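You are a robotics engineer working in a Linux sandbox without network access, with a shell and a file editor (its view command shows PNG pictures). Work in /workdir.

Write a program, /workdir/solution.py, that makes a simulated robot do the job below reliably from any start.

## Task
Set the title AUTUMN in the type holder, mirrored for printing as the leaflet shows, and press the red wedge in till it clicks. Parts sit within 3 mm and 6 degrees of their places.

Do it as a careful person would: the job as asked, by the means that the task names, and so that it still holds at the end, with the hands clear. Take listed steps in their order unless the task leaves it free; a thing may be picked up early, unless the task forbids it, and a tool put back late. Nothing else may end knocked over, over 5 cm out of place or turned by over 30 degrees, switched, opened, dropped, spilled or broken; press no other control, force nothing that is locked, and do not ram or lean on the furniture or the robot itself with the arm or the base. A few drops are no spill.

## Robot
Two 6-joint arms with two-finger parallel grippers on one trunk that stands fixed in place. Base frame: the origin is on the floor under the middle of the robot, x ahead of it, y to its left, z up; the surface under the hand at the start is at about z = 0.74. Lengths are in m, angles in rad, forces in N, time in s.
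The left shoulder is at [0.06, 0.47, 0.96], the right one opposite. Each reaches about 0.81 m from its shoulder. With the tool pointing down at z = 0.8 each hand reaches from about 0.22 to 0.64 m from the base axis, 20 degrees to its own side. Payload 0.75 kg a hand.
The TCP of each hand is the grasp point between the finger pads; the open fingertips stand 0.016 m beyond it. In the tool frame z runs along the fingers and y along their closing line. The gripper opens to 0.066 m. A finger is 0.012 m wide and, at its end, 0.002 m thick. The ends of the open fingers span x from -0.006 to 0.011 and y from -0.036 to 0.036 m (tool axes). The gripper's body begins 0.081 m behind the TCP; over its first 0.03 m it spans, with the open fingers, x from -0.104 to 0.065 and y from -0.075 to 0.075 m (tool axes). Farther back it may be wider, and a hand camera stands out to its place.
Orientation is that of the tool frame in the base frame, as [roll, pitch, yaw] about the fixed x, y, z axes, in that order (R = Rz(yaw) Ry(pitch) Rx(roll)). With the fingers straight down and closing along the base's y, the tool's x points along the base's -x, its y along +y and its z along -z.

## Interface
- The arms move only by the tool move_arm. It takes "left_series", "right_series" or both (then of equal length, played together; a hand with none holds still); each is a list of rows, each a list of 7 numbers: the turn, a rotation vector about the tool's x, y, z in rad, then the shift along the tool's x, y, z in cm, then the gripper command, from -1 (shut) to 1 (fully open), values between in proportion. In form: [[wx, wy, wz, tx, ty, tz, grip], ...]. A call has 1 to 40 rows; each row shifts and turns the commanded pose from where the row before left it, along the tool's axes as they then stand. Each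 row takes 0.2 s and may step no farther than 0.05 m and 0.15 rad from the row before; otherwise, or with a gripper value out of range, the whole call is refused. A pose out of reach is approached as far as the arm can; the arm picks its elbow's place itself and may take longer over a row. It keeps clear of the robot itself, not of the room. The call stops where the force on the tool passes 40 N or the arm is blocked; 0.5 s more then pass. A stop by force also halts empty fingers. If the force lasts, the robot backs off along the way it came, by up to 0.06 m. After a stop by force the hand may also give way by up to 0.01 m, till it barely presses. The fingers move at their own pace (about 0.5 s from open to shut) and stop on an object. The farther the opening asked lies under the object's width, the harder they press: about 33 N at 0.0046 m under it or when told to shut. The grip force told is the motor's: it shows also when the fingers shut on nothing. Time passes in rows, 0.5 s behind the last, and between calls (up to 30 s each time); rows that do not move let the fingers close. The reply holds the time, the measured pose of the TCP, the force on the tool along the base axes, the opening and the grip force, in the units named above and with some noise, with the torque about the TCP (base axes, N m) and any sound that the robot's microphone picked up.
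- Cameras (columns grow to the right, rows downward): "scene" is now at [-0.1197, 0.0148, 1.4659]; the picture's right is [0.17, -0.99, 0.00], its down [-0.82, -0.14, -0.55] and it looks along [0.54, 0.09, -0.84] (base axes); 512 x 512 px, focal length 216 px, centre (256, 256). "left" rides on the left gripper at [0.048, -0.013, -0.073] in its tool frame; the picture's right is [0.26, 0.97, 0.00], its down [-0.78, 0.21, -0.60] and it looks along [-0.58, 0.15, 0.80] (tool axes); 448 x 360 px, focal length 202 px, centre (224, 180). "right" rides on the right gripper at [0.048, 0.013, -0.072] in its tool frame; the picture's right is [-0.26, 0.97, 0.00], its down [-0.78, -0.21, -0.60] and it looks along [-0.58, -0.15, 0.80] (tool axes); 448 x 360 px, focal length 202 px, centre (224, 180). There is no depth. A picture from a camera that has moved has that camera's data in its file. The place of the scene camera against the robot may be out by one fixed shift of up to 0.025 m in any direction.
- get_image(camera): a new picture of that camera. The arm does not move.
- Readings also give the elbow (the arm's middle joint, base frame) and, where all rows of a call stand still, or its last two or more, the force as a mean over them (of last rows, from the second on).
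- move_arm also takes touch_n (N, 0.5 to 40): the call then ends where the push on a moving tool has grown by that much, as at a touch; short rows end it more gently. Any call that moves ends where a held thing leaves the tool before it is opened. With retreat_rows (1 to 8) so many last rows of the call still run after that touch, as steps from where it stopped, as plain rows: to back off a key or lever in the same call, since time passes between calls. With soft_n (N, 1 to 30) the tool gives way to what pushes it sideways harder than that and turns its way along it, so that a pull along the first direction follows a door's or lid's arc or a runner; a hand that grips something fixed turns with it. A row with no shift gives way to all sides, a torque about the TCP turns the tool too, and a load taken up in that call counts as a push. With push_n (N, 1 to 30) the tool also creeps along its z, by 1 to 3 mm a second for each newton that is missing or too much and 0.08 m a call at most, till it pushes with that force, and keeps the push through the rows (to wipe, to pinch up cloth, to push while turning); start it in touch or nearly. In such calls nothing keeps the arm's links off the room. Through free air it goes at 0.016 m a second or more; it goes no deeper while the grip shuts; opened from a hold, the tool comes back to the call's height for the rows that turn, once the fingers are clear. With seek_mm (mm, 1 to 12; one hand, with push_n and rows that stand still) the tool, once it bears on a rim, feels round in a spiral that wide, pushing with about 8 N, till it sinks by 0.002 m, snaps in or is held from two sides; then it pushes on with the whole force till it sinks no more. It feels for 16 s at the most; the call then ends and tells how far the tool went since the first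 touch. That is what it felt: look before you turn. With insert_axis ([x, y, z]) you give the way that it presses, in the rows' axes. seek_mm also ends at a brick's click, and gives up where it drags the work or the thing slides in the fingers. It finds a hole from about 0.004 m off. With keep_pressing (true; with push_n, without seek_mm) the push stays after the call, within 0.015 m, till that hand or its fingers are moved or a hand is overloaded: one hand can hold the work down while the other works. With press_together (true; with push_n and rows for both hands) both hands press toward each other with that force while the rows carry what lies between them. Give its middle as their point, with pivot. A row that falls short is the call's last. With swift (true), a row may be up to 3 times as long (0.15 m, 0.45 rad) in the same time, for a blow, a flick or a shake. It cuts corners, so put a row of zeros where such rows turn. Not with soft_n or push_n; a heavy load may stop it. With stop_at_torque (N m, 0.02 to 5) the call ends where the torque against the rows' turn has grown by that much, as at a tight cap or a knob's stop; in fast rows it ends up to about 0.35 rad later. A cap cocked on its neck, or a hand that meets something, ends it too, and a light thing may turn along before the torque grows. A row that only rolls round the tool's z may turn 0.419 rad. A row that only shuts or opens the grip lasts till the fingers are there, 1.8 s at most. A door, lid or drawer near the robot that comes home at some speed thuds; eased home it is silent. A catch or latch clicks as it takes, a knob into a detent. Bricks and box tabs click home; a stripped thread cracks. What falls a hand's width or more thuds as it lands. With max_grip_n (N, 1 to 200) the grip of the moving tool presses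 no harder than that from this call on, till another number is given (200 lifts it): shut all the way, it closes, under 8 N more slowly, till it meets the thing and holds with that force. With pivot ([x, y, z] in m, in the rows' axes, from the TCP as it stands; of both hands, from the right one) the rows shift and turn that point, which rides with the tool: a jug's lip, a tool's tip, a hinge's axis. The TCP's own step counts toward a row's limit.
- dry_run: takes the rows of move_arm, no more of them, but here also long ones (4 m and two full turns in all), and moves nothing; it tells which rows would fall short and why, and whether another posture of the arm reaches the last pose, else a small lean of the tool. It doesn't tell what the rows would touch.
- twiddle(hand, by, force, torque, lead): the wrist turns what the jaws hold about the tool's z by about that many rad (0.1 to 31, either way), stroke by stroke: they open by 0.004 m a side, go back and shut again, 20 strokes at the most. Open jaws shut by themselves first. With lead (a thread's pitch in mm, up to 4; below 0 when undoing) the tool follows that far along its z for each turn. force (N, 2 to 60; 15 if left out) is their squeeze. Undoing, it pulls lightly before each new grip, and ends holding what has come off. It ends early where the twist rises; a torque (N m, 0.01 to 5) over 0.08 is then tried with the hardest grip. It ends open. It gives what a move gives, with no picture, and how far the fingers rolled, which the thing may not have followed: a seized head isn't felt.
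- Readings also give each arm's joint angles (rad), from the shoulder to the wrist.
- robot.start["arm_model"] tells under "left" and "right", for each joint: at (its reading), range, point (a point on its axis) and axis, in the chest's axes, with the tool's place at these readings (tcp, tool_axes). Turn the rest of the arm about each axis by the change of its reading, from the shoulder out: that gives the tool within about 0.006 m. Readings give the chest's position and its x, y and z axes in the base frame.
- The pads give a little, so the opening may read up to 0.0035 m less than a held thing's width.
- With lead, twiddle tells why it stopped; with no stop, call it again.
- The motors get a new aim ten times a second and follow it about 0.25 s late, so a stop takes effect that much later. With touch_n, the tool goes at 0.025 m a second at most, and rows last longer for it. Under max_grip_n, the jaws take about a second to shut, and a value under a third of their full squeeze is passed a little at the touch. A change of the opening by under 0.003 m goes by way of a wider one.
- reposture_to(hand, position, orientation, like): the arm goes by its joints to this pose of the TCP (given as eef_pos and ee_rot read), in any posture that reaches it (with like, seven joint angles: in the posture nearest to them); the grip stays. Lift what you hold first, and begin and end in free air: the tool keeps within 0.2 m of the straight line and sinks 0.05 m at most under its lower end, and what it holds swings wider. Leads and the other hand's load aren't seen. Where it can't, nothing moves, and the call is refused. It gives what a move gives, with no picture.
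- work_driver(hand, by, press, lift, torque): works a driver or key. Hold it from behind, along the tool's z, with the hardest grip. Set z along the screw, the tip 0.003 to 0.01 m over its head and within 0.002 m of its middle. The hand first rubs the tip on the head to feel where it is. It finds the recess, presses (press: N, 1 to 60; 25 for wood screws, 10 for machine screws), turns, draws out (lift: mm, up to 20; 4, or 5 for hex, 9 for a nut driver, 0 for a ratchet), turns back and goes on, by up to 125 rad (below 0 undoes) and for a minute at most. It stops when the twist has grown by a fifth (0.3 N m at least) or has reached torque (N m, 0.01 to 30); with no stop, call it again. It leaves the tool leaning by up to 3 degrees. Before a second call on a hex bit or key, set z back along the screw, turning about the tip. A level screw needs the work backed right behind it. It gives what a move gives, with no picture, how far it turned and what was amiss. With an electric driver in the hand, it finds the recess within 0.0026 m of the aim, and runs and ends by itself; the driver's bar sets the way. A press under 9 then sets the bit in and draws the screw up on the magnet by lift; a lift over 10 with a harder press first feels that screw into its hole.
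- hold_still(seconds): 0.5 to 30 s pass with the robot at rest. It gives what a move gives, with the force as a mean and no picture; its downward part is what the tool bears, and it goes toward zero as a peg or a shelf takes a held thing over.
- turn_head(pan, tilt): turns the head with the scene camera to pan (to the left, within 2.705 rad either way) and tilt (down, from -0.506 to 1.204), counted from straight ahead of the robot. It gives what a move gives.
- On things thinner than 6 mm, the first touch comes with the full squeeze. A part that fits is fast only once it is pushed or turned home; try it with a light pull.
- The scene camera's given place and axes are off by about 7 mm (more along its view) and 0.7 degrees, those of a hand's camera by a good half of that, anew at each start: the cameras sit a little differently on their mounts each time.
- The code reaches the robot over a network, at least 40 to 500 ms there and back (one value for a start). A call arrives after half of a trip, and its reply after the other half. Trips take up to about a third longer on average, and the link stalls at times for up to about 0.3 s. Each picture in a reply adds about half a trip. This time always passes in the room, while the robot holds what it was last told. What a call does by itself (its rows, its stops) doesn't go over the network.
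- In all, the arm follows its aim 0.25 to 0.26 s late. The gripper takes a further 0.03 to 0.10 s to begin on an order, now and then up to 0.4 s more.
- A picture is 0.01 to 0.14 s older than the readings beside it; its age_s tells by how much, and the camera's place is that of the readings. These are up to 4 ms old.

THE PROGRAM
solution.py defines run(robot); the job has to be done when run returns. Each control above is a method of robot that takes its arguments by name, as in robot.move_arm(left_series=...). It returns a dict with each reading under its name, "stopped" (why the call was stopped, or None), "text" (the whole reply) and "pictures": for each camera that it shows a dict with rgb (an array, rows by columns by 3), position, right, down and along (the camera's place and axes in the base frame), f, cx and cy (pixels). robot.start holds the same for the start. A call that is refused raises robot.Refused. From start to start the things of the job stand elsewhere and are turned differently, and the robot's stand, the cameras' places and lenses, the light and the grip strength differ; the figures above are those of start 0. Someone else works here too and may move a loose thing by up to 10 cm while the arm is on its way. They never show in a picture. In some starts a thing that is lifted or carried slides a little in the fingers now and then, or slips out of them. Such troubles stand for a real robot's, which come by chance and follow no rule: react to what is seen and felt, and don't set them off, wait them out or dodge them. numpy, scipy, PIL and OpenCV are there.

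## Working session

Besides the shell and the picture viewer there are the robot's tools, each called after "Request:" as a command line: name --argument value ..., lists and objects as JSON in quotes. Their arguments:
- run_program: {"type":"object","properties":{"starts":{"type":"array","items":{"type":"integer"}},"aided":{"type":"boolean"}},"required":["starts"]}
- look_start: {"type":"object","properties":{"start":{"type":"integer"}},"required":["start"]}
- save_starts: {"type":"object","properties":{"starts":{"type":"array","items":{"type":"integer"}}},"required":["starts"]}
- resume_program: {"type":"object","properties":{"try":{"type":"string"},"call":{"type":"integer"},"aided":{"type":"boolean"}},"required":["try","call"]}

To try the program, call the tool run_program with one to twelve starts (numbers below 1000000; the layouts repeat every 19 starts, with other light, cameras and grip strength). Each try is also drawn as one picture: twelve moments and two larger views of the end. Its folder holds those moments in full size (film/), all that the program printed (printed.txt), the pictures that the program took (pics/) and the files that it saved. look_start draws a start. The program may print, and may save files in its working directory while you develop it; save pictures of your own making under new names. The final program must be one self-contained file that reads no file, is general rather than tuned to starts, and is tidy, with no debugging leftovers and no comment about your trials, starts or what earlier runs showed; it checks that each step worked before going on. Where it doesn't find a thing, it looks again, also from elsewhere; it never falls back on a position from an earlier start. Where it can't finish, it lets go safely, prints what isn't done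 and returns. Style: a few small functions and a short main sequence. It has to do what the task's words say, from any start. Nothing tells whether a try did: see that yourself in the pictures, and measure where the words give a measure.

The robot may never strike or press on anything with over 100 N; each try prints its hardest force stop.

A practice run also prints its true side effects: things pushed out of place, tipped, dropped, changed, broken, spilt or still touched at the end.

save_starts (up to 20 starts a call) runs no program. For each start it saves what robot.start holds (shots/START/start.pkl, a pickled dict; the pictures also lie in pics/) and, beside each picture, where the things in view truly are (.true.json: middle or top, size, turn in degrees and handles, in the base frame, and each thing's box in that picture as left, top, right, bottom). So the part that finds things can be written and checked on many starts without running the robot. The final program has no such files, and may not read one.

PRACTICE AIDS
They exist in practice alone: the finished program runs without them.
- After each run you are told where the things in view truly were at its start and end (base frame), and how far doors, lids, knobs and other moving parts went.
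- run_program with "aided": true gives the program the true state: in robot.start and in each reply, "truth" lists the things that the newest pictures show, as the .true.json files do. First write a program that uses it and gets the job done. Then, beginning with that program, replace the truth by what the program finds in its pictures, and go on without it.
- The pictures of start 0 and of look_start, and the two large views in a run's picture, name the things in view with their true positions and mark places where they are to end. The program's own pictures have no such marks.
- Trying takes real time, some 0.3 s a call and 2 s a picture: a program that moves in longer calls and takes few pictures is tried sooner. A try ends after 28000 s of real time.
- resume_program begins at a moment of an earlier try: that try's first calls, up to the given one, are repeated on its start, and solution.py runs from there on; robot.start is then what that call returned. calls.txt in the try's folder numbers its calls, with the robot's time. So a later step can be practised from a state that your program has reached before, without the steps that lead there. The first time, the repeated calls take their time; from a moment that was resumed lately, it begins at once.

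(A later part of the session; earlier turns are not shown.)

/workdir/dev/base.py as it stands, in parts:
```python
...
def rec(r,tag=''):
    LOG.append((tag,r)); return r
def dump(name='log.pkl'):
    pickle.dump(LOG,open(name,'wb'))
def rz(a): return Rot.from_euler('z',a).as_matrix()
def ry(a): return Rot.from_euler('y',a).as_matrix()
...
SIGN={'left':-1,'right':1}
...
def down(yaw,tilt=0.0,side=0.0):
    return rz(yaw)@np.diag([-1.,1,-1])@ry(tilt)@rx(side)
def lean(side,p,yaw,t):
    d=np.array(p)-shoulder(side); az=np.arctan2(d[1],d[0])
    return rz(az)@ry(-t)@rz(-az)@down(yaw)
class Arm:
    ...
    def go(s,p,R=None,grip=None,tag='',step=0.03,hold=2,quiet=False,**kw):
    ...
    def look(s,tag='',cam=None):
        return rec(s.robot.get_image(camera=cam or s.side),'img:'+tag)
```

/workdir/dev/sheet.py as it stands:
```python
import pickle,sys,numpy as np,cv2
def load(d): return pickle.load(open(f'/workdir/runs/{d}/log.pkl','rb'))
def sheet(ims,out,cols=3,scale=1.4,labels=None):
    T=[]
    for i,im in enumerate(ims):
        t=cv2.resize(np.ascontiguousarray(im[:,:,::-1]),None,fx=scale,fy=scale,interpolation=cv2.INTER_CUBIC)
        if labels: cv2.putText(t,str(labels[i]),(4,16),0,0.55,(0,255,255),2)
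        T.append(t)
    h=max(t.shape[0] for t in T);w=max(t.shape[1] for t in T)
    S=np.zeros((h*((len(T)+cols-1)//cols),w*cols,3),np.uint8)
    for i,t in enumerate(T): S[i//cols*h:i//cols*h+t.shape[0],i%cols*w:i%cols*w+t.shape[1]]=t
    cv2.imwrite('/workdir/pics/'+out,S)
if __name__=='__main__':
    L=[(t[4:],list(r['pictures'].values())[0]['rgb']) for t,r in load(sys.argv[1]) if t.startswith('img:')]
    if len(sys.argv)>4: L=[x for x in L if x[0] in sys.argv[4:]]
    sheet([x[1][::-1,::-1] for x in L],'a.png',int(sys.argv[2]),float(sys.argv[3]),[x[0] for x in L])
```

View /workdir/pics/a.png

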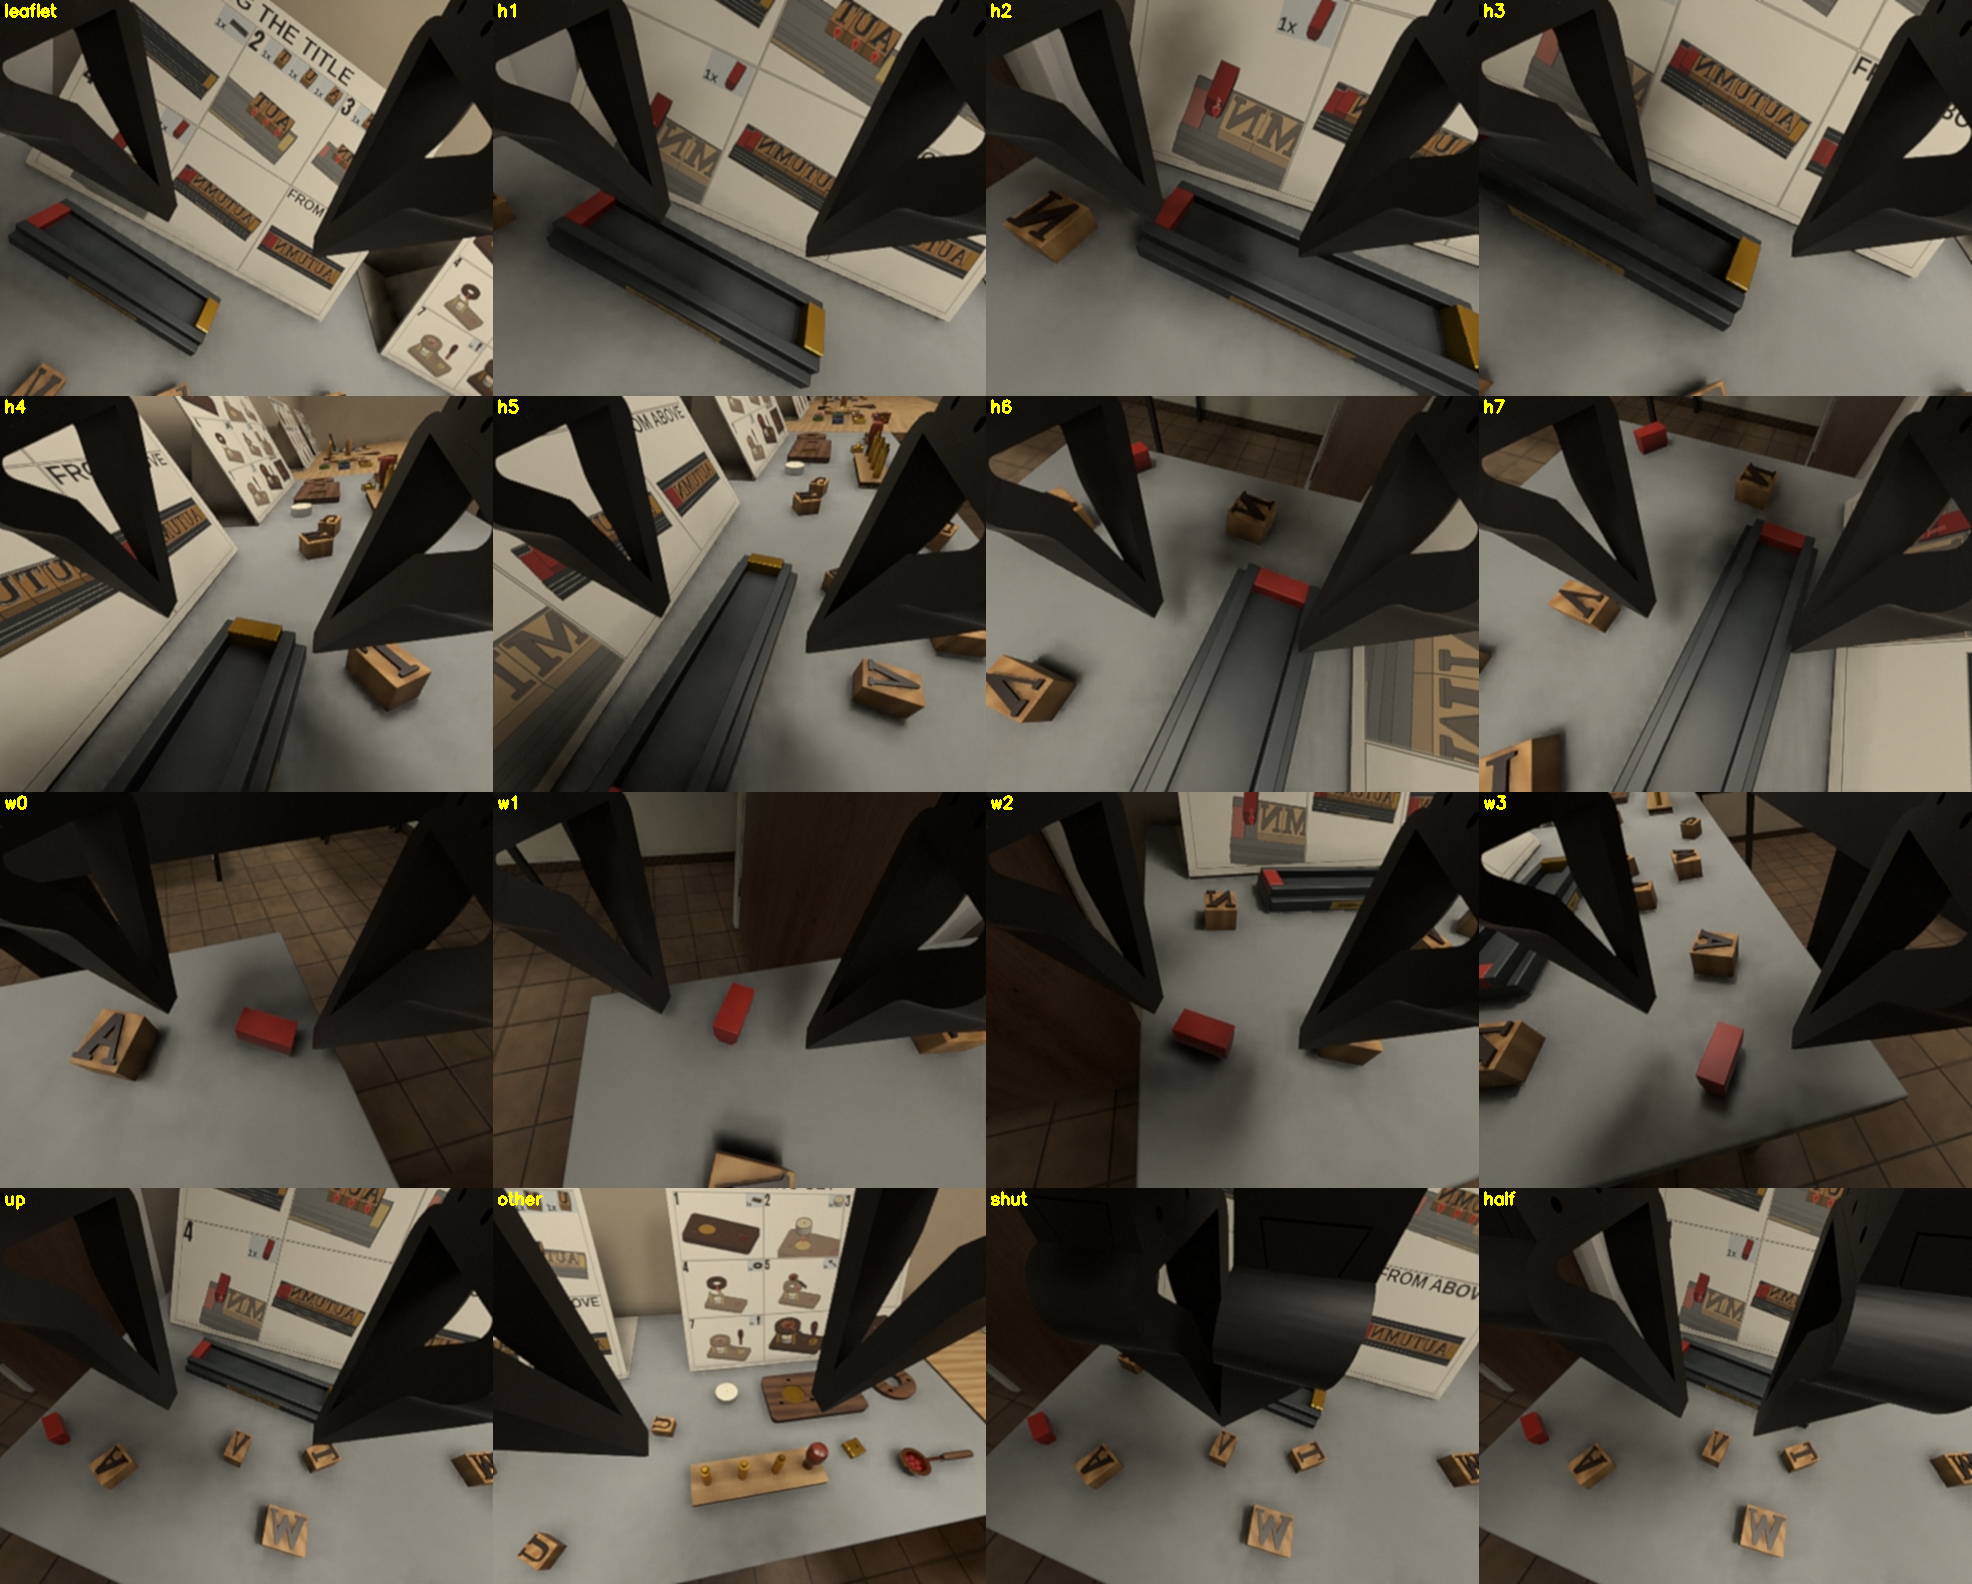

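Request:
save_starts --starts '[31,50,69,88,107,126,25,44,63,82,101,120,20,39,58,77]'

```text
shots/31: start.pkl, pics/000_scene.true.json, pics/000_right.true.json, pics/000_left.true.json
shots/50: start.pkl, pics/000_scene.true.json, pics/000_right.true.json, pics/000_left.true.json
shots/69: start.pkl, pics/000_scene.true.json, pics/000_right.true.json, pics/000_left.true.json
shots/88: start.pkl, pics/000_scene.true.json, pics/000_right.true.json, pics/000_left.true.json
shots/107: start.pkl, pics/000_scene.true.json, pics/000_right.true.json, pics/000_left.true.json
shots/126: start.pkl, pics/000_scene.true.json, pics/000_right.true.json, pics/000_left.true.json
shots/25: start.pkl, pics/000_scene.true.json, pics/000_right.true.json, pics/000_left.true.json
shots/44: start.pkl, pics/000_scene.true.json, pics/000_right.true.json, pics/000_left.true.json
shots/63: start.pkl, pics/000_scene.true.json, pics/000_right.true.json, pics/000_left.true.json
shots/82: start.pkl, pics/000_scene.true.json, pics/000_right.true.json, pics/000_left.true.json
shots/101: start.pkl, pics/000_scene.true.json, pics/000_right.true.json, pics/000_left.true.json
shots/120: start.pkl, pics/000_scene.true.json, pics/000_right.true.json, pics/000_left.true.json
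shots/20: start.pkl, pics/000_scene.true.json, pics/000_right.true.json, pics/000_left.true.json
shots/39: start.pkl, pics/000_scene.true.json, pics/000_right.true.json, pics/000_left.true.json
shots/58: start.pkl, pics/000_scene.true.json, pics/000_right.true.json, pics/000_left.true.json
shots/77: start.pkl, pics/000_scene.true.json, pics/000_right.true.json, pics/000_left.true.json
```

```bash
cd /workdir; python3 - <<'EOF'
import pickle,cv2,numpy as np,json
for s in [31, 50, 69, 88, 107, 126, 25, 44, 63, 82, 101, 120, 20, 39, 58, 77]:
    st=pickle.load(open(f'/workdir/shots/{s}/start.pkl','rb'))
    d=json.load(open(f'shots/{s}/pics/000_scene.true.json'))['things']
    print(s,s%19,[ (round(float(np.percentile(np.abs(cv2.Laplacian(st['pictures'][c]['rgb'][:,:,1].astype(np.float32),-1)),99.5))),round(st['pictures'][c]['rgb'].mean())) for c in ['left','right']],[(t['centre'],t['yaw']) for t in d if t['name'] in('type holder','locking wedge')])
EOF
```

```text
31 12 [(174, 88), (195, 92)] [([0.48, 0.098, 0.753], -95.0), ([0.336, 0.278, 0.75], 147.0)]
50 12 [(230, 110), (76, 121)] [([0.48, 0.098, 0.753], -95.0), ([0.336, 0.278, 0.75], 147.0)]
69 12 [(51, 83), (125, 99)] [([0.48, 0.098, 0.753], -95.0), ([0.336, 0.278, 0.75], 147.0)]
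88 12 [(161, 94), (58, 120)] [([0.48, 0.098, 0.753], -95.0), ([0.336, 0.278, 0.75], 147.0)]
107 12 [(49, 88), (257, 102)] [([0.48, 0.098, 0.753], -95.0), ([0.336, 0.278, 0.75], 147.0)]
126 12 [(246, 88), (139, 91)] [([0.48, 0.098, 0.753], -95.0), ([0.336, 0.278, 0.75], 147.0)]
25 6 [(94, 78), (223, 103)] [([0.444, 0.094, 0.753], -88.0), ([0.43, 0.243, 0.75], -152.0)]
44 6 [(56, 76), (218, 94)] [([0.444, 0.094, 0.753], -88.0), ([0.43, 0.243, 0.75], -152.0)]
63 6 [(142, 82), (180, 104)] [([0.444, 0.094, 0.753], -88.0), ([0.43, 0.243, 0.75], -152.0)]
82 6 [(76, 70), (323, 113)] [([0.444, 0.094, 0.753], -88.0), ([0.43, 0.243, 0.75], -152.0)]
101 6 [(146, 88), (160, 95)] [([0.444, 0.094, 0.753], -88.0), ([0.43, 0.243, 0.75], -152.0)]
120 6 [(84, 97), (76, 129)] [([0.444, 0.094, 0.753], -88.0), ([0.43, 0.243, 0.75], -152.0)]
20 1 [(126, 88), (67, 101)] [([0.408, -0.037, 0.753], 89.0), ([0.333, 0.061, 0.75], -98.0)]
39 1 [(44, 102), (62, 105)] [([0.408, -0.037, 0.753], 89.0), ([0.333, 0.061, 0.75], -98.0)]
58 1 [(224, 92), (227, 125)] [([0.408, -0.037, 0.753], 89.0), ([0.333, 0.061, 0.75], -98.0)]
77 1 [(105, 85), (246, 102)] [([0.408, -0.037, 0.753], 89.0), ([0.333, 0.061, 0.75], -98.0)]
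```

```bash
cd /workdir; cat > dev/e3.py <<'EOF'
def run(robot):
    L,R=Arm(robot,'left'),Arm(robot,'right')
    rec(robot.start,'start')
    R.go([0.3,-0.3,1.0],down(0),tag='park')
    def v(A,p,yaw,t,tag,tilt=0):
        A.go(p,lean(A.side,p,yaw,t)@ry(tilt),tag=tag,quiet=True); A.look(tag)
    def close(A,c,yaw,tag,tilt=0.2):
        # the camera over the point c
        Rm=down(yaw)@ry(tilt)
        p=np.array([c[0],c[1],0])-Rm@[0.048,0.013*SIGN[A.side],-0.073]+0.015*np.array([-np.cos(yaw),-np.sin(yaw),0]); p[2]=0.795
        v(A,p+[0,0,0.03],yaw,0,tag+'hi',tilt)
        v(A,p,yaw,0,tag,tilt)
    v(L,[0.47,0.10,0.84],0,0.3,'h1')
    v(L,[0.48,0.17,0.80],0,0.0,'h2')
    v(L,[0.48,0.06,0.80],0,0.2,'h3')
    v(L,[0.48,0.04,0.80],-np.pi/2,0.2,'h4')
    v(L,[0.48,-0.0,0.80],-np.pi/2,0.35,'h4b')
    v(L,[0.47,0.17,0.81],-np.pi/2,0.0,'h5')
    v(L,[0.47,0.22,0.80],np.pi/2,0.0,'h6')
    v(L,[0.48,0.16,0.80],np.pi/2,0.0,'h7')
    v(L,[0.46,0.06,0.81],np.pi/2,0.2,'h8')
    v(L,[0.43,0.1,0.85],0,0,'h9')
    close(L,[0.324,0.2],1.5,'A')
    close(L,[0.455,0.246],1.5,'N')
    close(L,[0.381,0.095],1.5,'V')
    close(L,[0.326,0.033],1.5,'W')
    v(L,[0.336,0.278,0.85],np.radians(-33),0,'w')
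    v(L,[0.336,0.278,0.785],np.radians(-33),0,'w0')
    v(L,[0.336,0.278,0.785],np.radians(57),0,'w1')
    v(L,[0.3,0.3,0.95],0,0,'lpark')
    close(R,[0.303,-0.101],-1.5,'U')
    close(R,[0.449,-0.158],-1.5,'M')
    close(R,[0.402,-0.03],-1.5,'T0',0.0)
    v(R,[0.402,0.01,0.80],-1.5,0.25,'T')
    v(R,[0.402,0.01,0.80],0,0.25,'T2')
    v(R,[0.3,-0.3,0.95],0,0,'rpark')
    v(L,[0.336,0.278,0.80],np.radians(-33),0,'w2')
    v(L,[0.336,0.278,0.768],np.radians(-33),0,'w3')
    L.go(L.p,grip=-1,tag='shut',hold=5);L.look('shut')
    v(L,[0.336,0.278,0.85],np.radians(-33),0,'w4')
    v(L,[0.3,0.05,0.9],0.6,0.5,'show')
    p=np.array([0.3,-0.01,0.88]);R.go(p,lean('right',p,0.9,0.6),tag='see');R.look('see')
    v(L,[0.3,0.05,0.9],-0.9,0.5,'show2');R.look('see2')
    rec(robot.get_image(camera='scene'),'img:scene')
    dump()
EOF
cat dev/base.py dev/e3.py > solution.py
```

```text
(no output)
```

Request:
run_program --starts '[126]' --aided true

```text
start 126: the program ran to its end; ended at 133 s after 79 calls; force stops 0; side effects: type wedge is still touched; picture: runs/006_start126/film.png
truly, at the start (base frame, m): type holder middle [0.48, 0.098, 0.753], turned -95.0 degrees; letter-a type block middle [0.324, 0.2, 0.752], turned 65.0 degrees; letter-u type block middle [0.303, -0.101, 0.752], turned -32.0 degrees; letter-t type block middle [0.402, 0.01, 0.752], turned -142.0 degrees; letter-u type block middle [0.435, -0.223, 0.752], turned -16.0 degrees; letter-m type block middle [0.449, -0.158, 0.752], turned 115.0 degrees; letter-n type block middle [0.455, 0.246, 0.752], turned 82.0 degrees; locking wedge middle [0.336, 0.278, 0.75], turned 147.0 degrees; letter-v type block middle [0.381, 0.095, 0.752], turned -95.0 degrees; letter-w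 type block middle [0.326, 0.033, 0.752], turned -86.0 degrees; type leaflet middle [0.639, 0.057, 0.873], turned -89.0 degrees; stove pillar middle [0.346, -0.281, 0.773], turned -90.0 degrees; stove pillar middle [0.346, -0.327, 0.773], turned -90.0 degrees; stove pillar middle [0.346, -0.373, 0.773], turned -90.0 degrees; pillar rack middle [0.346, -0.35, 0.746], turned -90.0 degrees; seal handle middle [0.346, -0.419, 0.777], turned -90.0 degrees
truly, at the end (base frame, m): type holder middle [0.462, 0.074, 0.753], turned -95.0 degrees; letter-a type block middle [0.324, 0.2, 0.752], turned 65.0 degrees; letter-u type block middle [0.303, -0.101, 0.752], turned -32.0 degrees; letter-t type block middle [0.402, 0.01, 0.752], turned -142.0 degrees; letter-n type block middle [0.455, 0.246, 0.752], turned 82.0 degrees; locking wedge middle [0.297, 0.037, 0.886], turned 134.0 degrees; letter-w type block middle [0.326, 0.033, 0.752], turned -86.0 degrees; letter-v type block middle [0.381, 0.095, 0.752], turned -95.0 degrees; stove pillar middle [0.346, -0.281, 0.773], turned -90.0 degrees; stove pillar middle [0.346, -0.327, 0.773], turned -90.0 degrees; type leaflet middle [0.639, 0.057, 0.873], turned -89.0 degrees; pillar rack middle [0.346, -0.35, 0.746], turned -90.0 degrees; stove pillar middle [0.346, -0.373, 0.773], turned -90.0 degrees; seal handle middle [0.346, -0.419, 0.777], turned -90.0 degrees
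park right [ 0.3 -0.3  1. ] mm [-1.2  1.4 -0.4] dq [ 2  5 -3  7  4  0] F [5.6, 5.3, 1.6] w 0.066  
shut left [0.336 0.278 0.768] mm [ 1.3 -0.9  4.3] dq [ -1 -12   2   2   0  -8] F [1.7, -2.0, 4.2] w 0.0282  
see right [ 0.3  -0.01  0.88] mm [ 2.6 -2.2  2.1] dq [-6 -3 -5  0 13 -2] F [-2.9, -5.4, 1.8] w 0.066
```

```bash
cd /workdir; python3 - <<'EOF'
import sys; sys.path.insert(0,'dev')
from sheet import *
last=None
for t,r in load('006_start126'):
    h=[(x['centre'],x['yaw']) for x in r['truth'] if x['name']=='type holder']
    if h and h!=last: print(t,r['time_s'],h,r['left_eef_pos']); last=h
EOF
python3 dev/sheet.py 006_start126 3 1.45 h2 h3 h4b h6 h7 h8 w0 w1 shut see see2 show
```

```text
start 0.0 [([0.48, 0.098, 0.753], -95.0)] [0.4057, 0.2376, 0.9842]
h2 10.7 [([0.462, 0.074, 0.753], -95.0)] [0.4797, 0.1722, 0.8015]
```

View /workdir/pics/a.png

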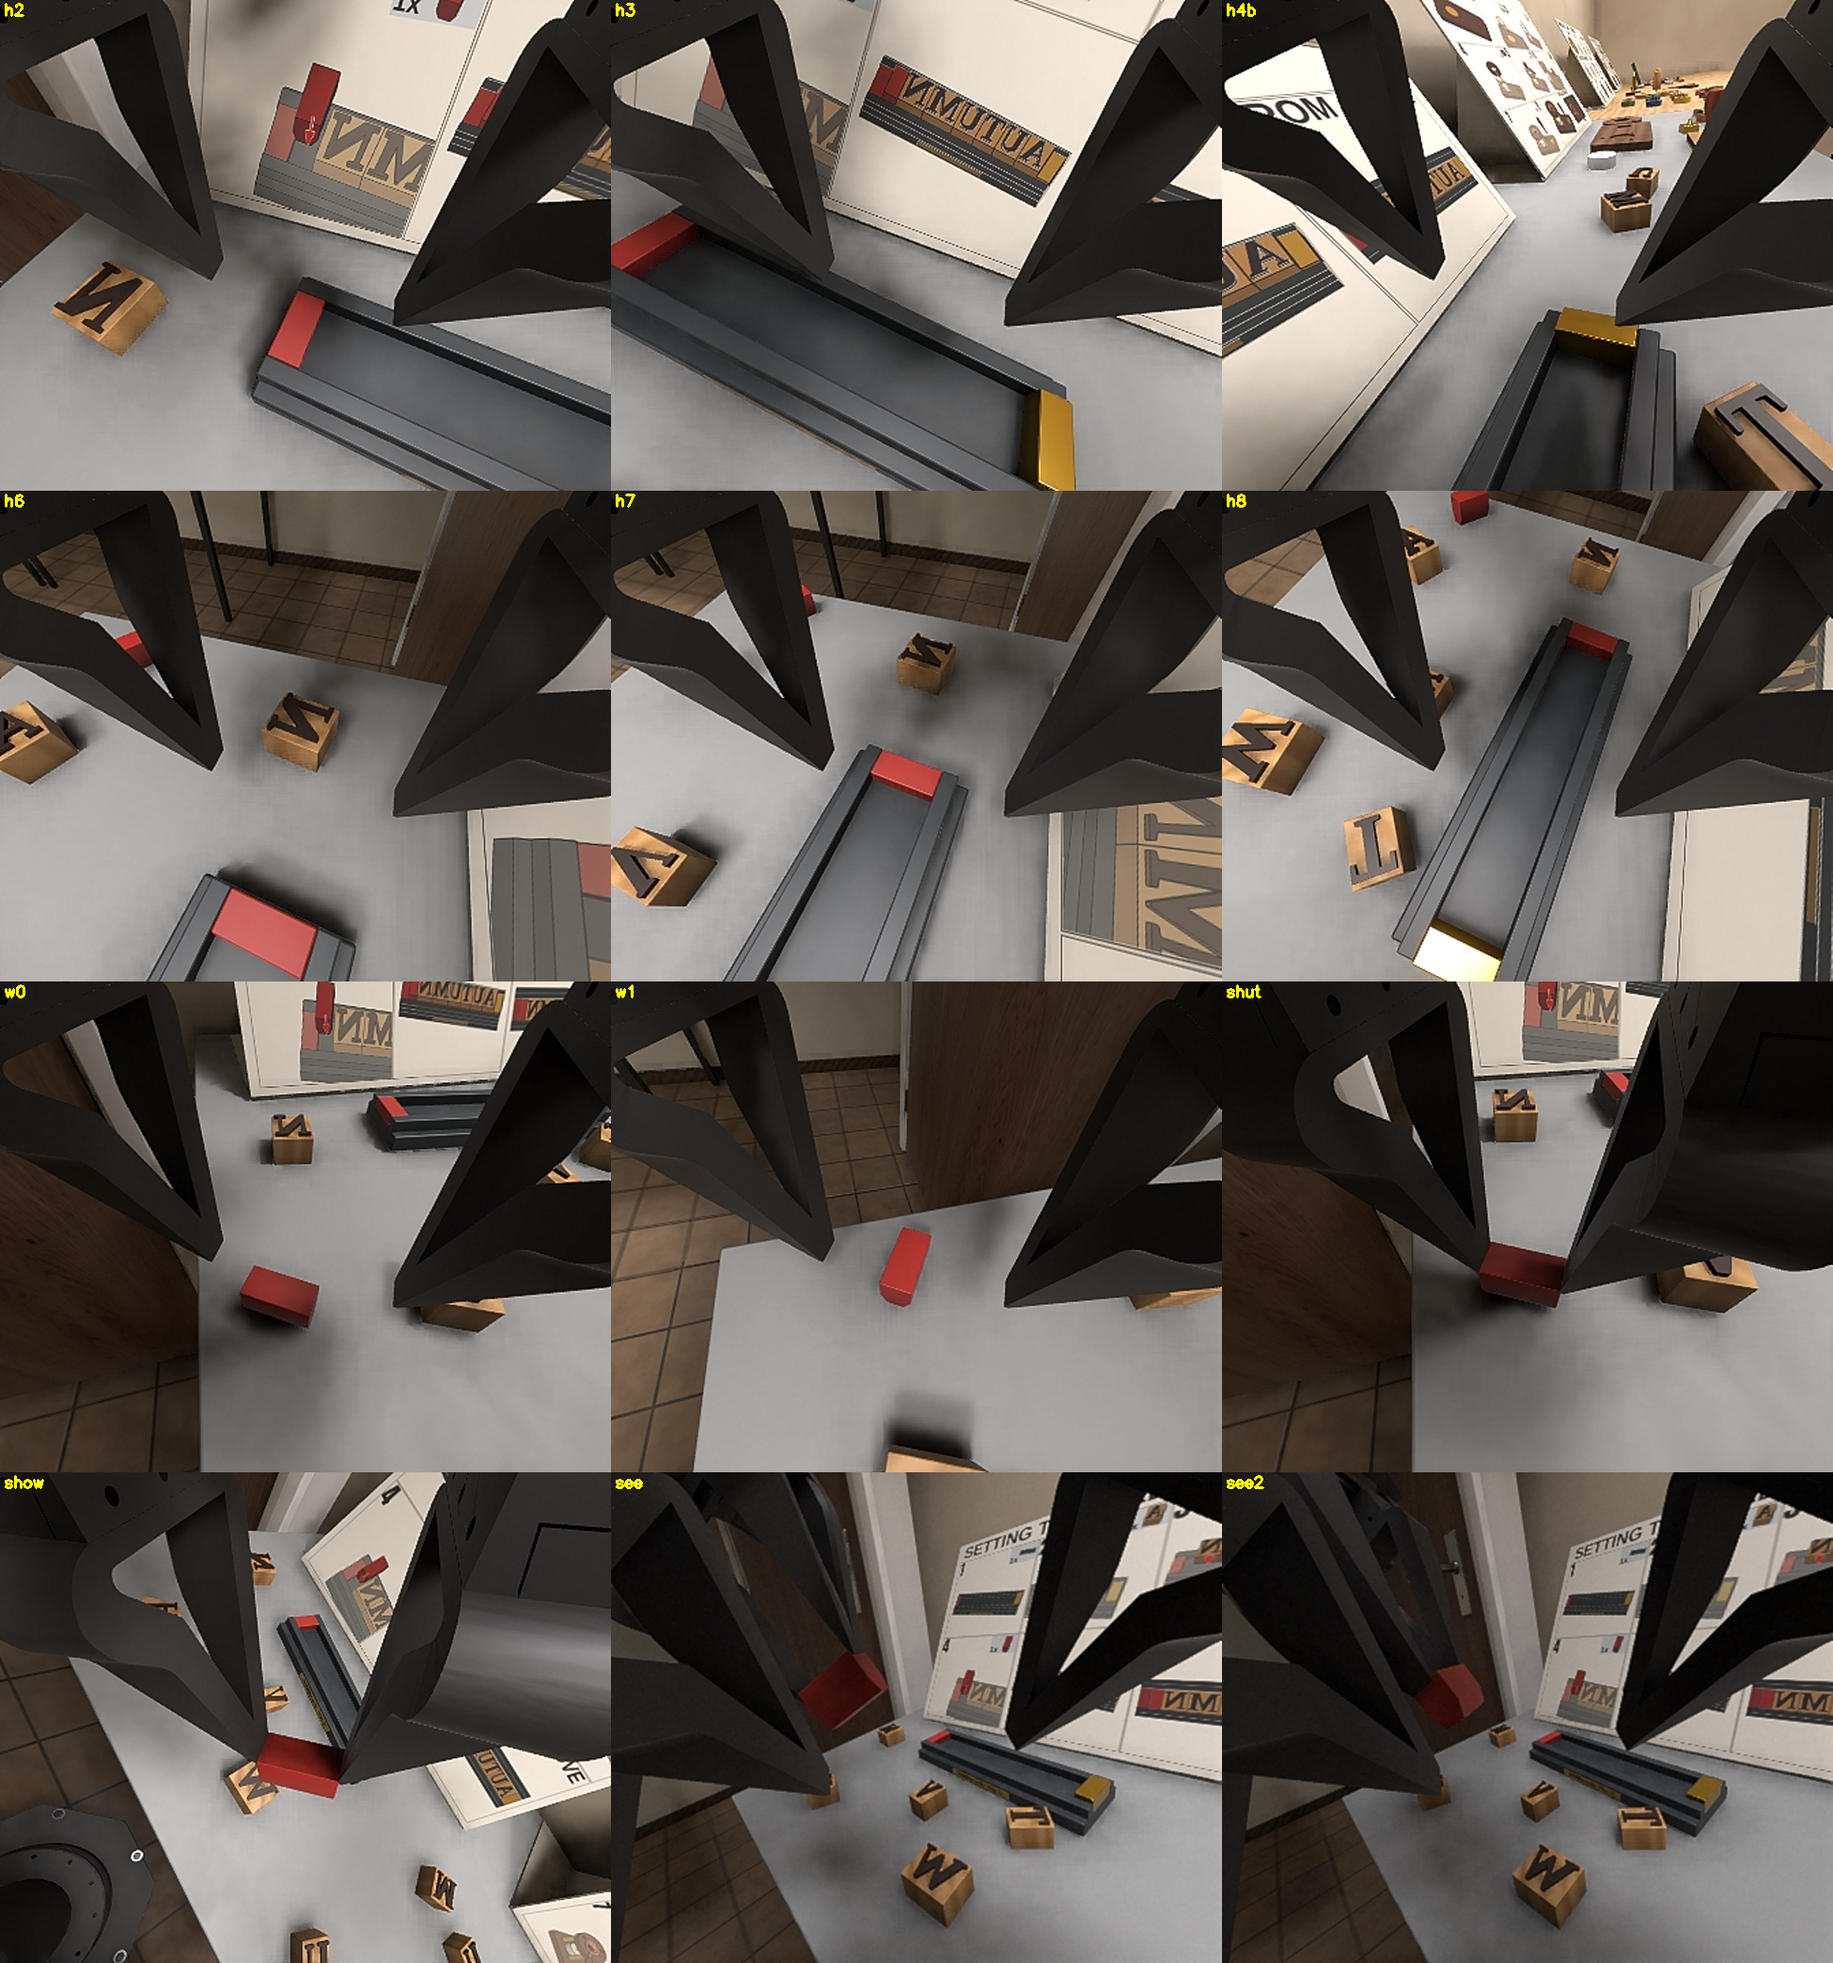

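```bash
cd /workdir; python3 - <<'EOF'
import sys; sys.path.insert(0,'dev')
from sheet import *
D={t[4:]:list(r['pictures'].values())[0]['rgb'][::-1,::-1] for t,r in load('006_start126') if t.startswith('img:')}
g=lambda im:(255*(im/255.)**0.6).astype(np.uint8)
C=[('h2',160,190),('h4b',215,215),('h7',160,175),('h8',110,250),('see2',290,180),('see2',115,110)]
sheet([g(D[n][y:y+110,x:x+130]) for n,x,y in C],'a.png',3,4.5,[str(c) for c in C])
EOF
```

```text
(no output)
```

View /workdir/pics/a.png

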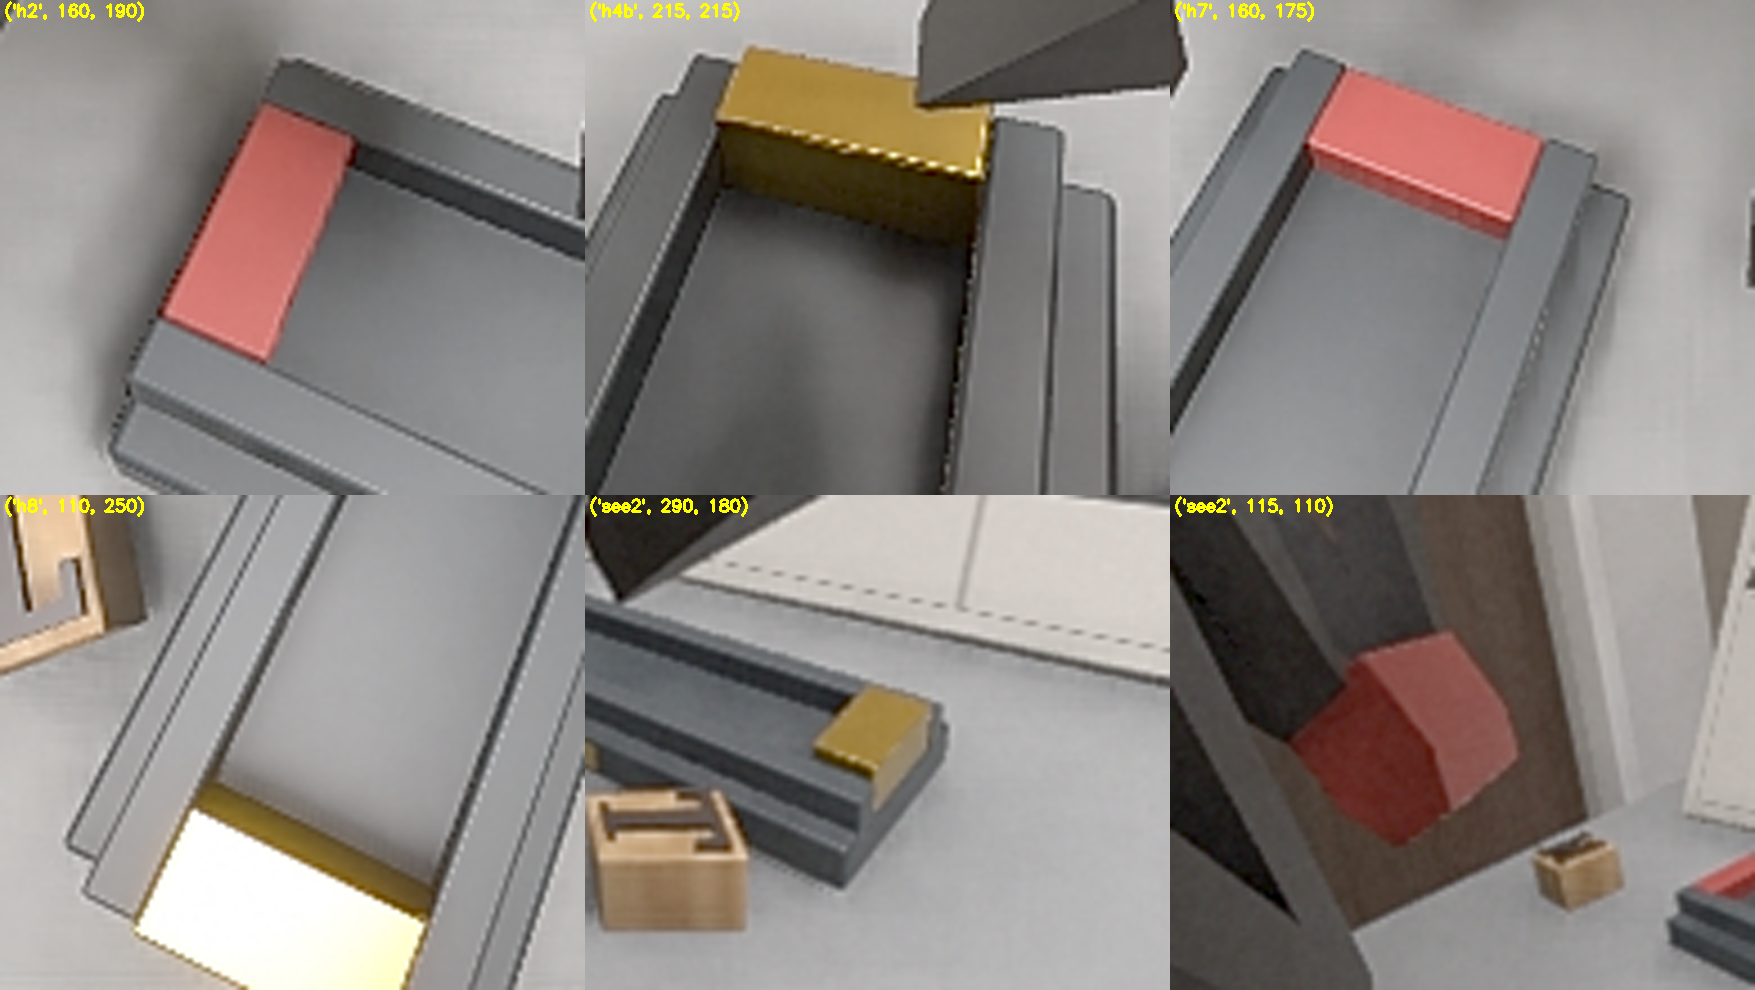

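```bash
cd /workdir; cat > dev/cal.py <<'EOF'
# offline measuring of shapes and true camera poses
import sys; sys.path.insert(0,'/workdir/dev')
from base import *
from sheet import *
import cv2
from scipy.ndimage import map_coordinates, gaussian_filter
from scipy.optimize import least_squares
WID=dict(a=25,u=23,t=21,m=31,n=27,w=35,v=19)
def cam0(pic):
    R=np.array([pic['right'],pic['down'],pic['along']]).T
    u,_,v=np.linalg.svd(R); return np.array(pic['position'],float),u@v
def proj(C,R,P,f=202.3,cx=223.5,cy=179.5):
    X=(P-C)@R; return X[...,:2]/X[...,2:]*f+[cx,cy],X[...,2]
def boxes_holder(g):
    return [(-97,97,-30,30,0,g['floor']),(-97,97,g['inner'],g['outer'],g['floor'],g['rail']),(-97,97,-g['outer'],-g['inner'],g['floor'],g['rail']),
            (g['bx'],97,-g['inner'],g['inner'],g['floor'],g['bz']),(-97,-g['rx'],-g['inner'],g['inner'],g['floor'],g['rz'])]
def box_edges(b,step=2.0,n=None):
    x0,x1,y0,y1,z0,z1=b; E=[]
    for z in (z0,z1):
        for y in(y0,y1):E.append(((x0,y,z),(x1,y,z)))
        for x in(x0,x1):E.append(((x,y0,z),(x,y1,z)))
    for x in(x0,x1):
        for y in(y0,y1):E.append(((x,y,z0),(x,y,z1)))
    return np.array(E,float)
G0=dict(floor=12,inner=15.5,outer=23.5,rail=22,bx=82,rx=82,bz=27,rz=22,body=21.3)
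def things(truth):
    out=[]
    for t in truth:
        n=t['name']
        if n=='type holder': out.append(['holder',*t['centre'][:2],np.radians(t['yaw'])])
        elif n.startswith('letter') and t['centre'][2]<0.76: out.append([n[7],*t['centre'][:2],np.radians(t['yaw'])])
    return out
def boxes(k,g): return boxes_holder(g) if k=='holder' else [(-WID[k]/2,WID[k]/2,-15,15,0,g['body'])]
def world(th,P): return P*1e-3@rz(th[3]).T+[th[1],th[2],0.74]
def hidden(C,P,ths,g):
    h=np.zeros(len(P),bool)
    for th in ths:
        Rm=rz(th[3]); o=np.array([th[1],th[2],0.74]); c=(C-o)@Rm*1e3; p=(P-o)@Rm*1e3
        for b in boxes(th[0],g):
            lo=np.array(b[::2])+0.05;hi=np.array(b[1::2])-0.05
            d=c-p; t0=(lo-p)/d;t1=(hi-p)/d
            a=np.minimum(t0,t1).max(1);e=np.maximum(t0,t1).min(1)
            h|=(a<e)&(e>0)
    return h
def finger_mask(side):
    import glob,os
    fn=f'/workdir/dev/mask_{side}.npy'
    return np.load(fn)
def draw(im,C,R,ths,g,s=3):
    o=cv2.resize(np.ascontiguousarray((255*(im/255.)**0.7).astype(np.uint8)),None,fx=s,fy=s,interpolation=cv2.INTER_CUBIC)
    for th in ths:
        for b in boxes(th[0],g):
            for e in box_edges(b):
                P=world(th,np.linspace(e[0],e[1],int(np.linalg.norm(e[0]-e[1])/1.5)+2))
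                uv,z=proj(C,R,P); ok=(z>0.02)&~hidden(C,P,ths,g)
                for u,v in uv[ok]:
                    if abs(u)<999 and abs(v)<999: cv2.circle(o,(int(round((u+.5)*s-.5)),int(round((v+.5)*s-.5))),1,(0,255,0),-1)
    return o
if __name__=='__main__':
    L={t[4:]:r for t,r in load('006_start126') if t.startswith('img:')}
    ims=[]
    for n in ['h2','h4b','h8','h9','Vhi','T']:
        r=L[n];pic=list(r['pictures'].values())[0]
        ims.append(draw(pic['rgb'],*cam0(pic),things(r['truth']),G0,2)[::-1,::-1])
    sheet(ims,'a.png',3,0.7)
EOF
python3 dev/cal.py
```

```text
(no output)
```

View /workdir/pics/a.png

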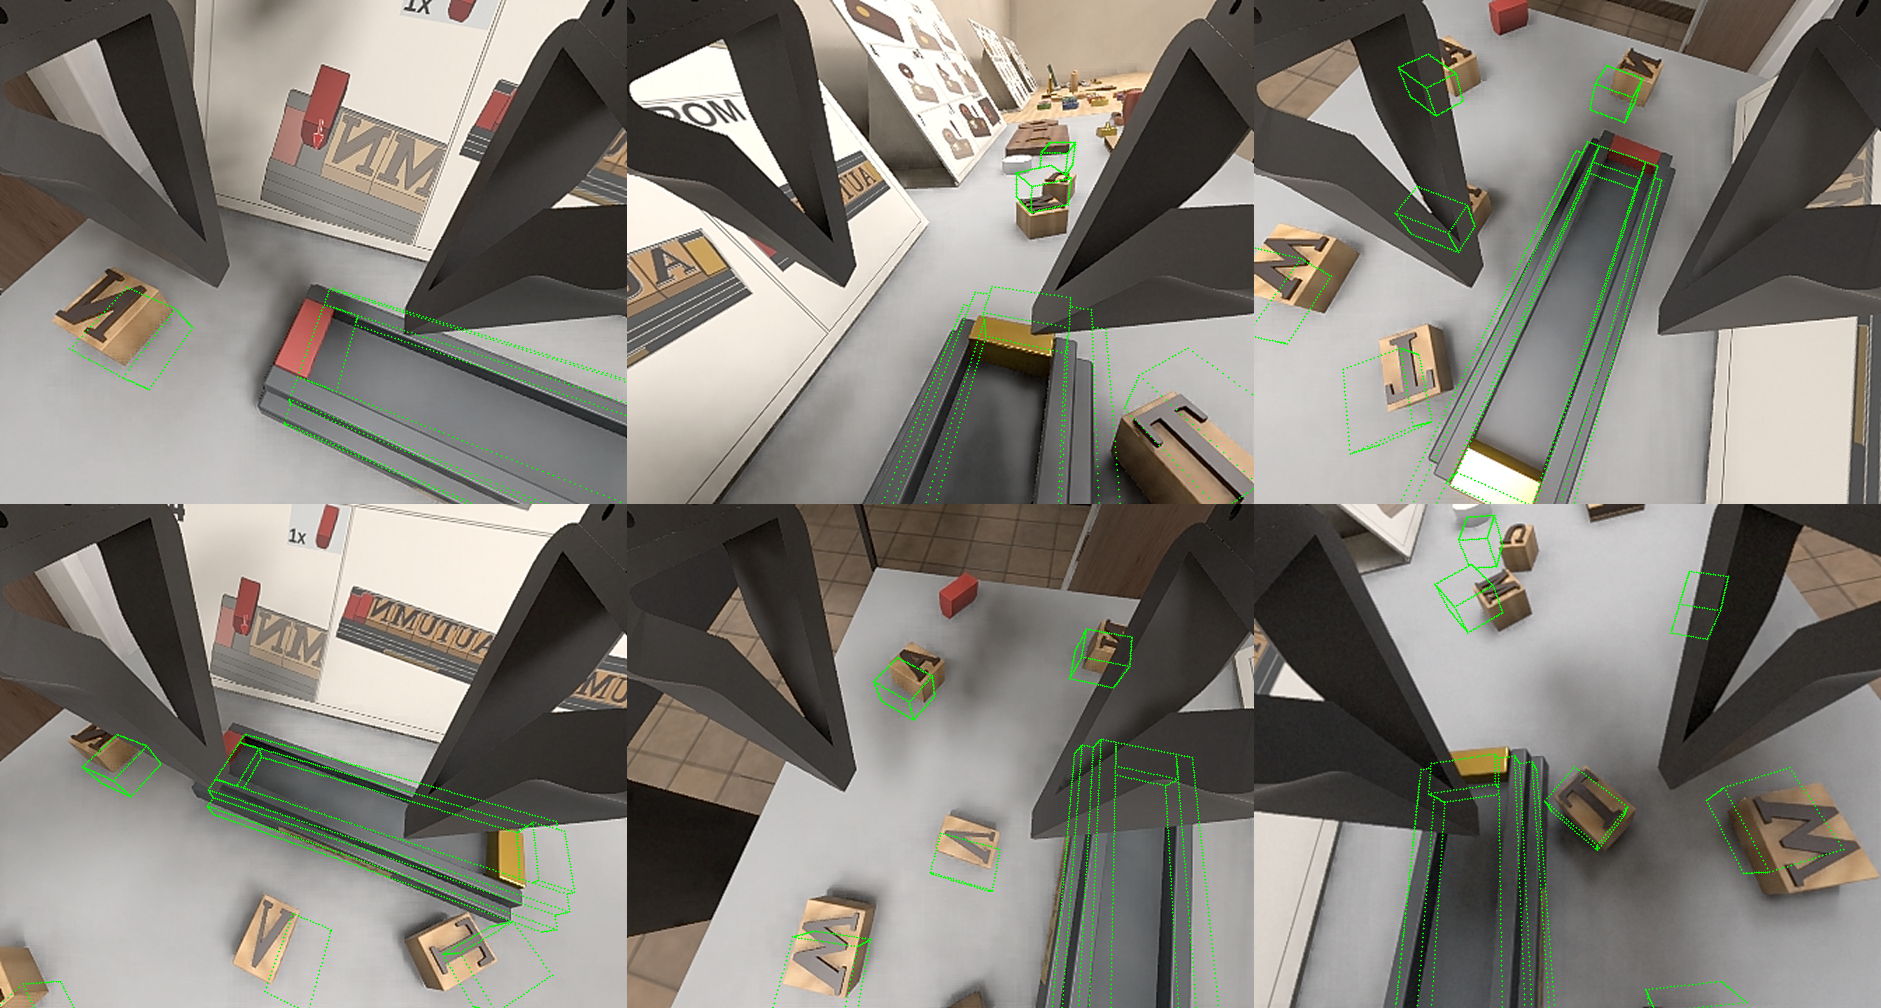

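```bash
cd /workdir; python3 - <<'EOF'
import sys,glob; sys.path.insert(0,'dev')
from cal import *
ims=[]
for side in ['left','right']:
    S=[pickle.load(open(f,'rb')) for f in sorted(glob.glob('shots/*/start.pkl'))]
    A=np.array([s['pictures'][side]['rgb'].max(2)<45 for s in S]).mean(0)
    ims.append(np.repeat((255*(1-A))[...,None],3,2).astype(np.uint8))
    out=[]
    for s in S[:6]:
        C,R=cam0(s['pictures'][side]); p=np.array(s[side+'_eef_pos']);Rt=Rot.from_euler('xyz',s[side+'_ee_rot']).as_matrix()
        print(side,(C-p)@Rt,(Rt.T@R).T.ravel())
L=[r['pictures']['left']['rgb'] for t,r in load('006_start126') if t.startswith('img:') and 'left' in r['pictures'] and r['left_grip_width']>0.06]
ims.append((255*(np.median(L,0)/255)**0.5).astype(np.uint8))
L=[r['pictures']['left']['rgb'] for t,r in load('006_start126') if t.startswith('img:') and 'left' in r['pictures'] and r['left_grip_width']<0.06]
ims.append((255*(np.median(L,0)/255)**0.5).astype(np.uint8))
sheet(ims,'a.png',2,2)
EOF
```

```text
left [ 0.0481 -0.0136 -0.0719] [ 0.2564  0.9666 -0.0023 -0.7762  0.2045 -0.5964 -0.5759  0.1547  0.8027]
left [ 0.0486 -0.0133 -0.0723] [ 0.256   0.9667 -0.0028 -0.7767  0.2039 -0.596  -0.5755  0.1548  0.803 ]
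left [ 0.0484 -0.0132 -0.0723] [ 0.2568  0.9665  0.0005 -0.7751  0.2063 -0.5972 -0.5772  0.153   0.8021]
left [ 0.0478 -0.0132 -0.0723] [ 0.2551  0.9669  0.0017 -0.7754  0.2057 -0.5971 -0.5777  0.151   0.8022]
left [ 0.0484 -0.0123 -0.0719] [ 0.2572  0.9664  0.0005 -0.7757  0.2068 -0.5963 -0.5764  0.153   0.8027]
left [ 0.048  -0.0129 -0.0724] [ 0.2532  0.9674 -0.0012 -0.7765  0.2025 -0.5968 -0.5771  0.152   0.8024]
right [ 0.0489  0.0123 -0.0727] [-0.2558  0.9667 -0.002  -0.7758 -0.2065 -0.5962 -0.5768 -0.151   0.8028]
right [ 0.049   0.013  -0.0728] [-0.2546  0.9671 -0.0009 -0.7771 -0.2051 -0.5951 -0.5756 -0.1508  0.8037]
right [ 0.0491  0.0123 -0.0725] [-0.255   0.9669  0.0003 -0.7761 -0.2045 -0.5965 -0.5767 -0.1523  0.8026]
right [ 0.0484  0.0122 -0.0728] [-0.2559  0.9667  0.0012 -0.7758 -0.2047 -0.5968 -0.5767 -0.1537  0.8024]
right [ 0.0449  0.0122 -0.0686] [-0.2564  0.9666  0.0015 -0.7755 -0.2048 -0.5972 -0.577  -0.1543  0.8021]
right [ 0.048   0.0123 -0.0727] [-0.2575  0.9663 -0.0014 -0.7755 -0.2076 -0.5962 -0.5764 -0.1524  0.8028]Traceback (most recent call last):
  File "<stdin>", line 12, in <module>
KeyError: 'left_grip_width'
```

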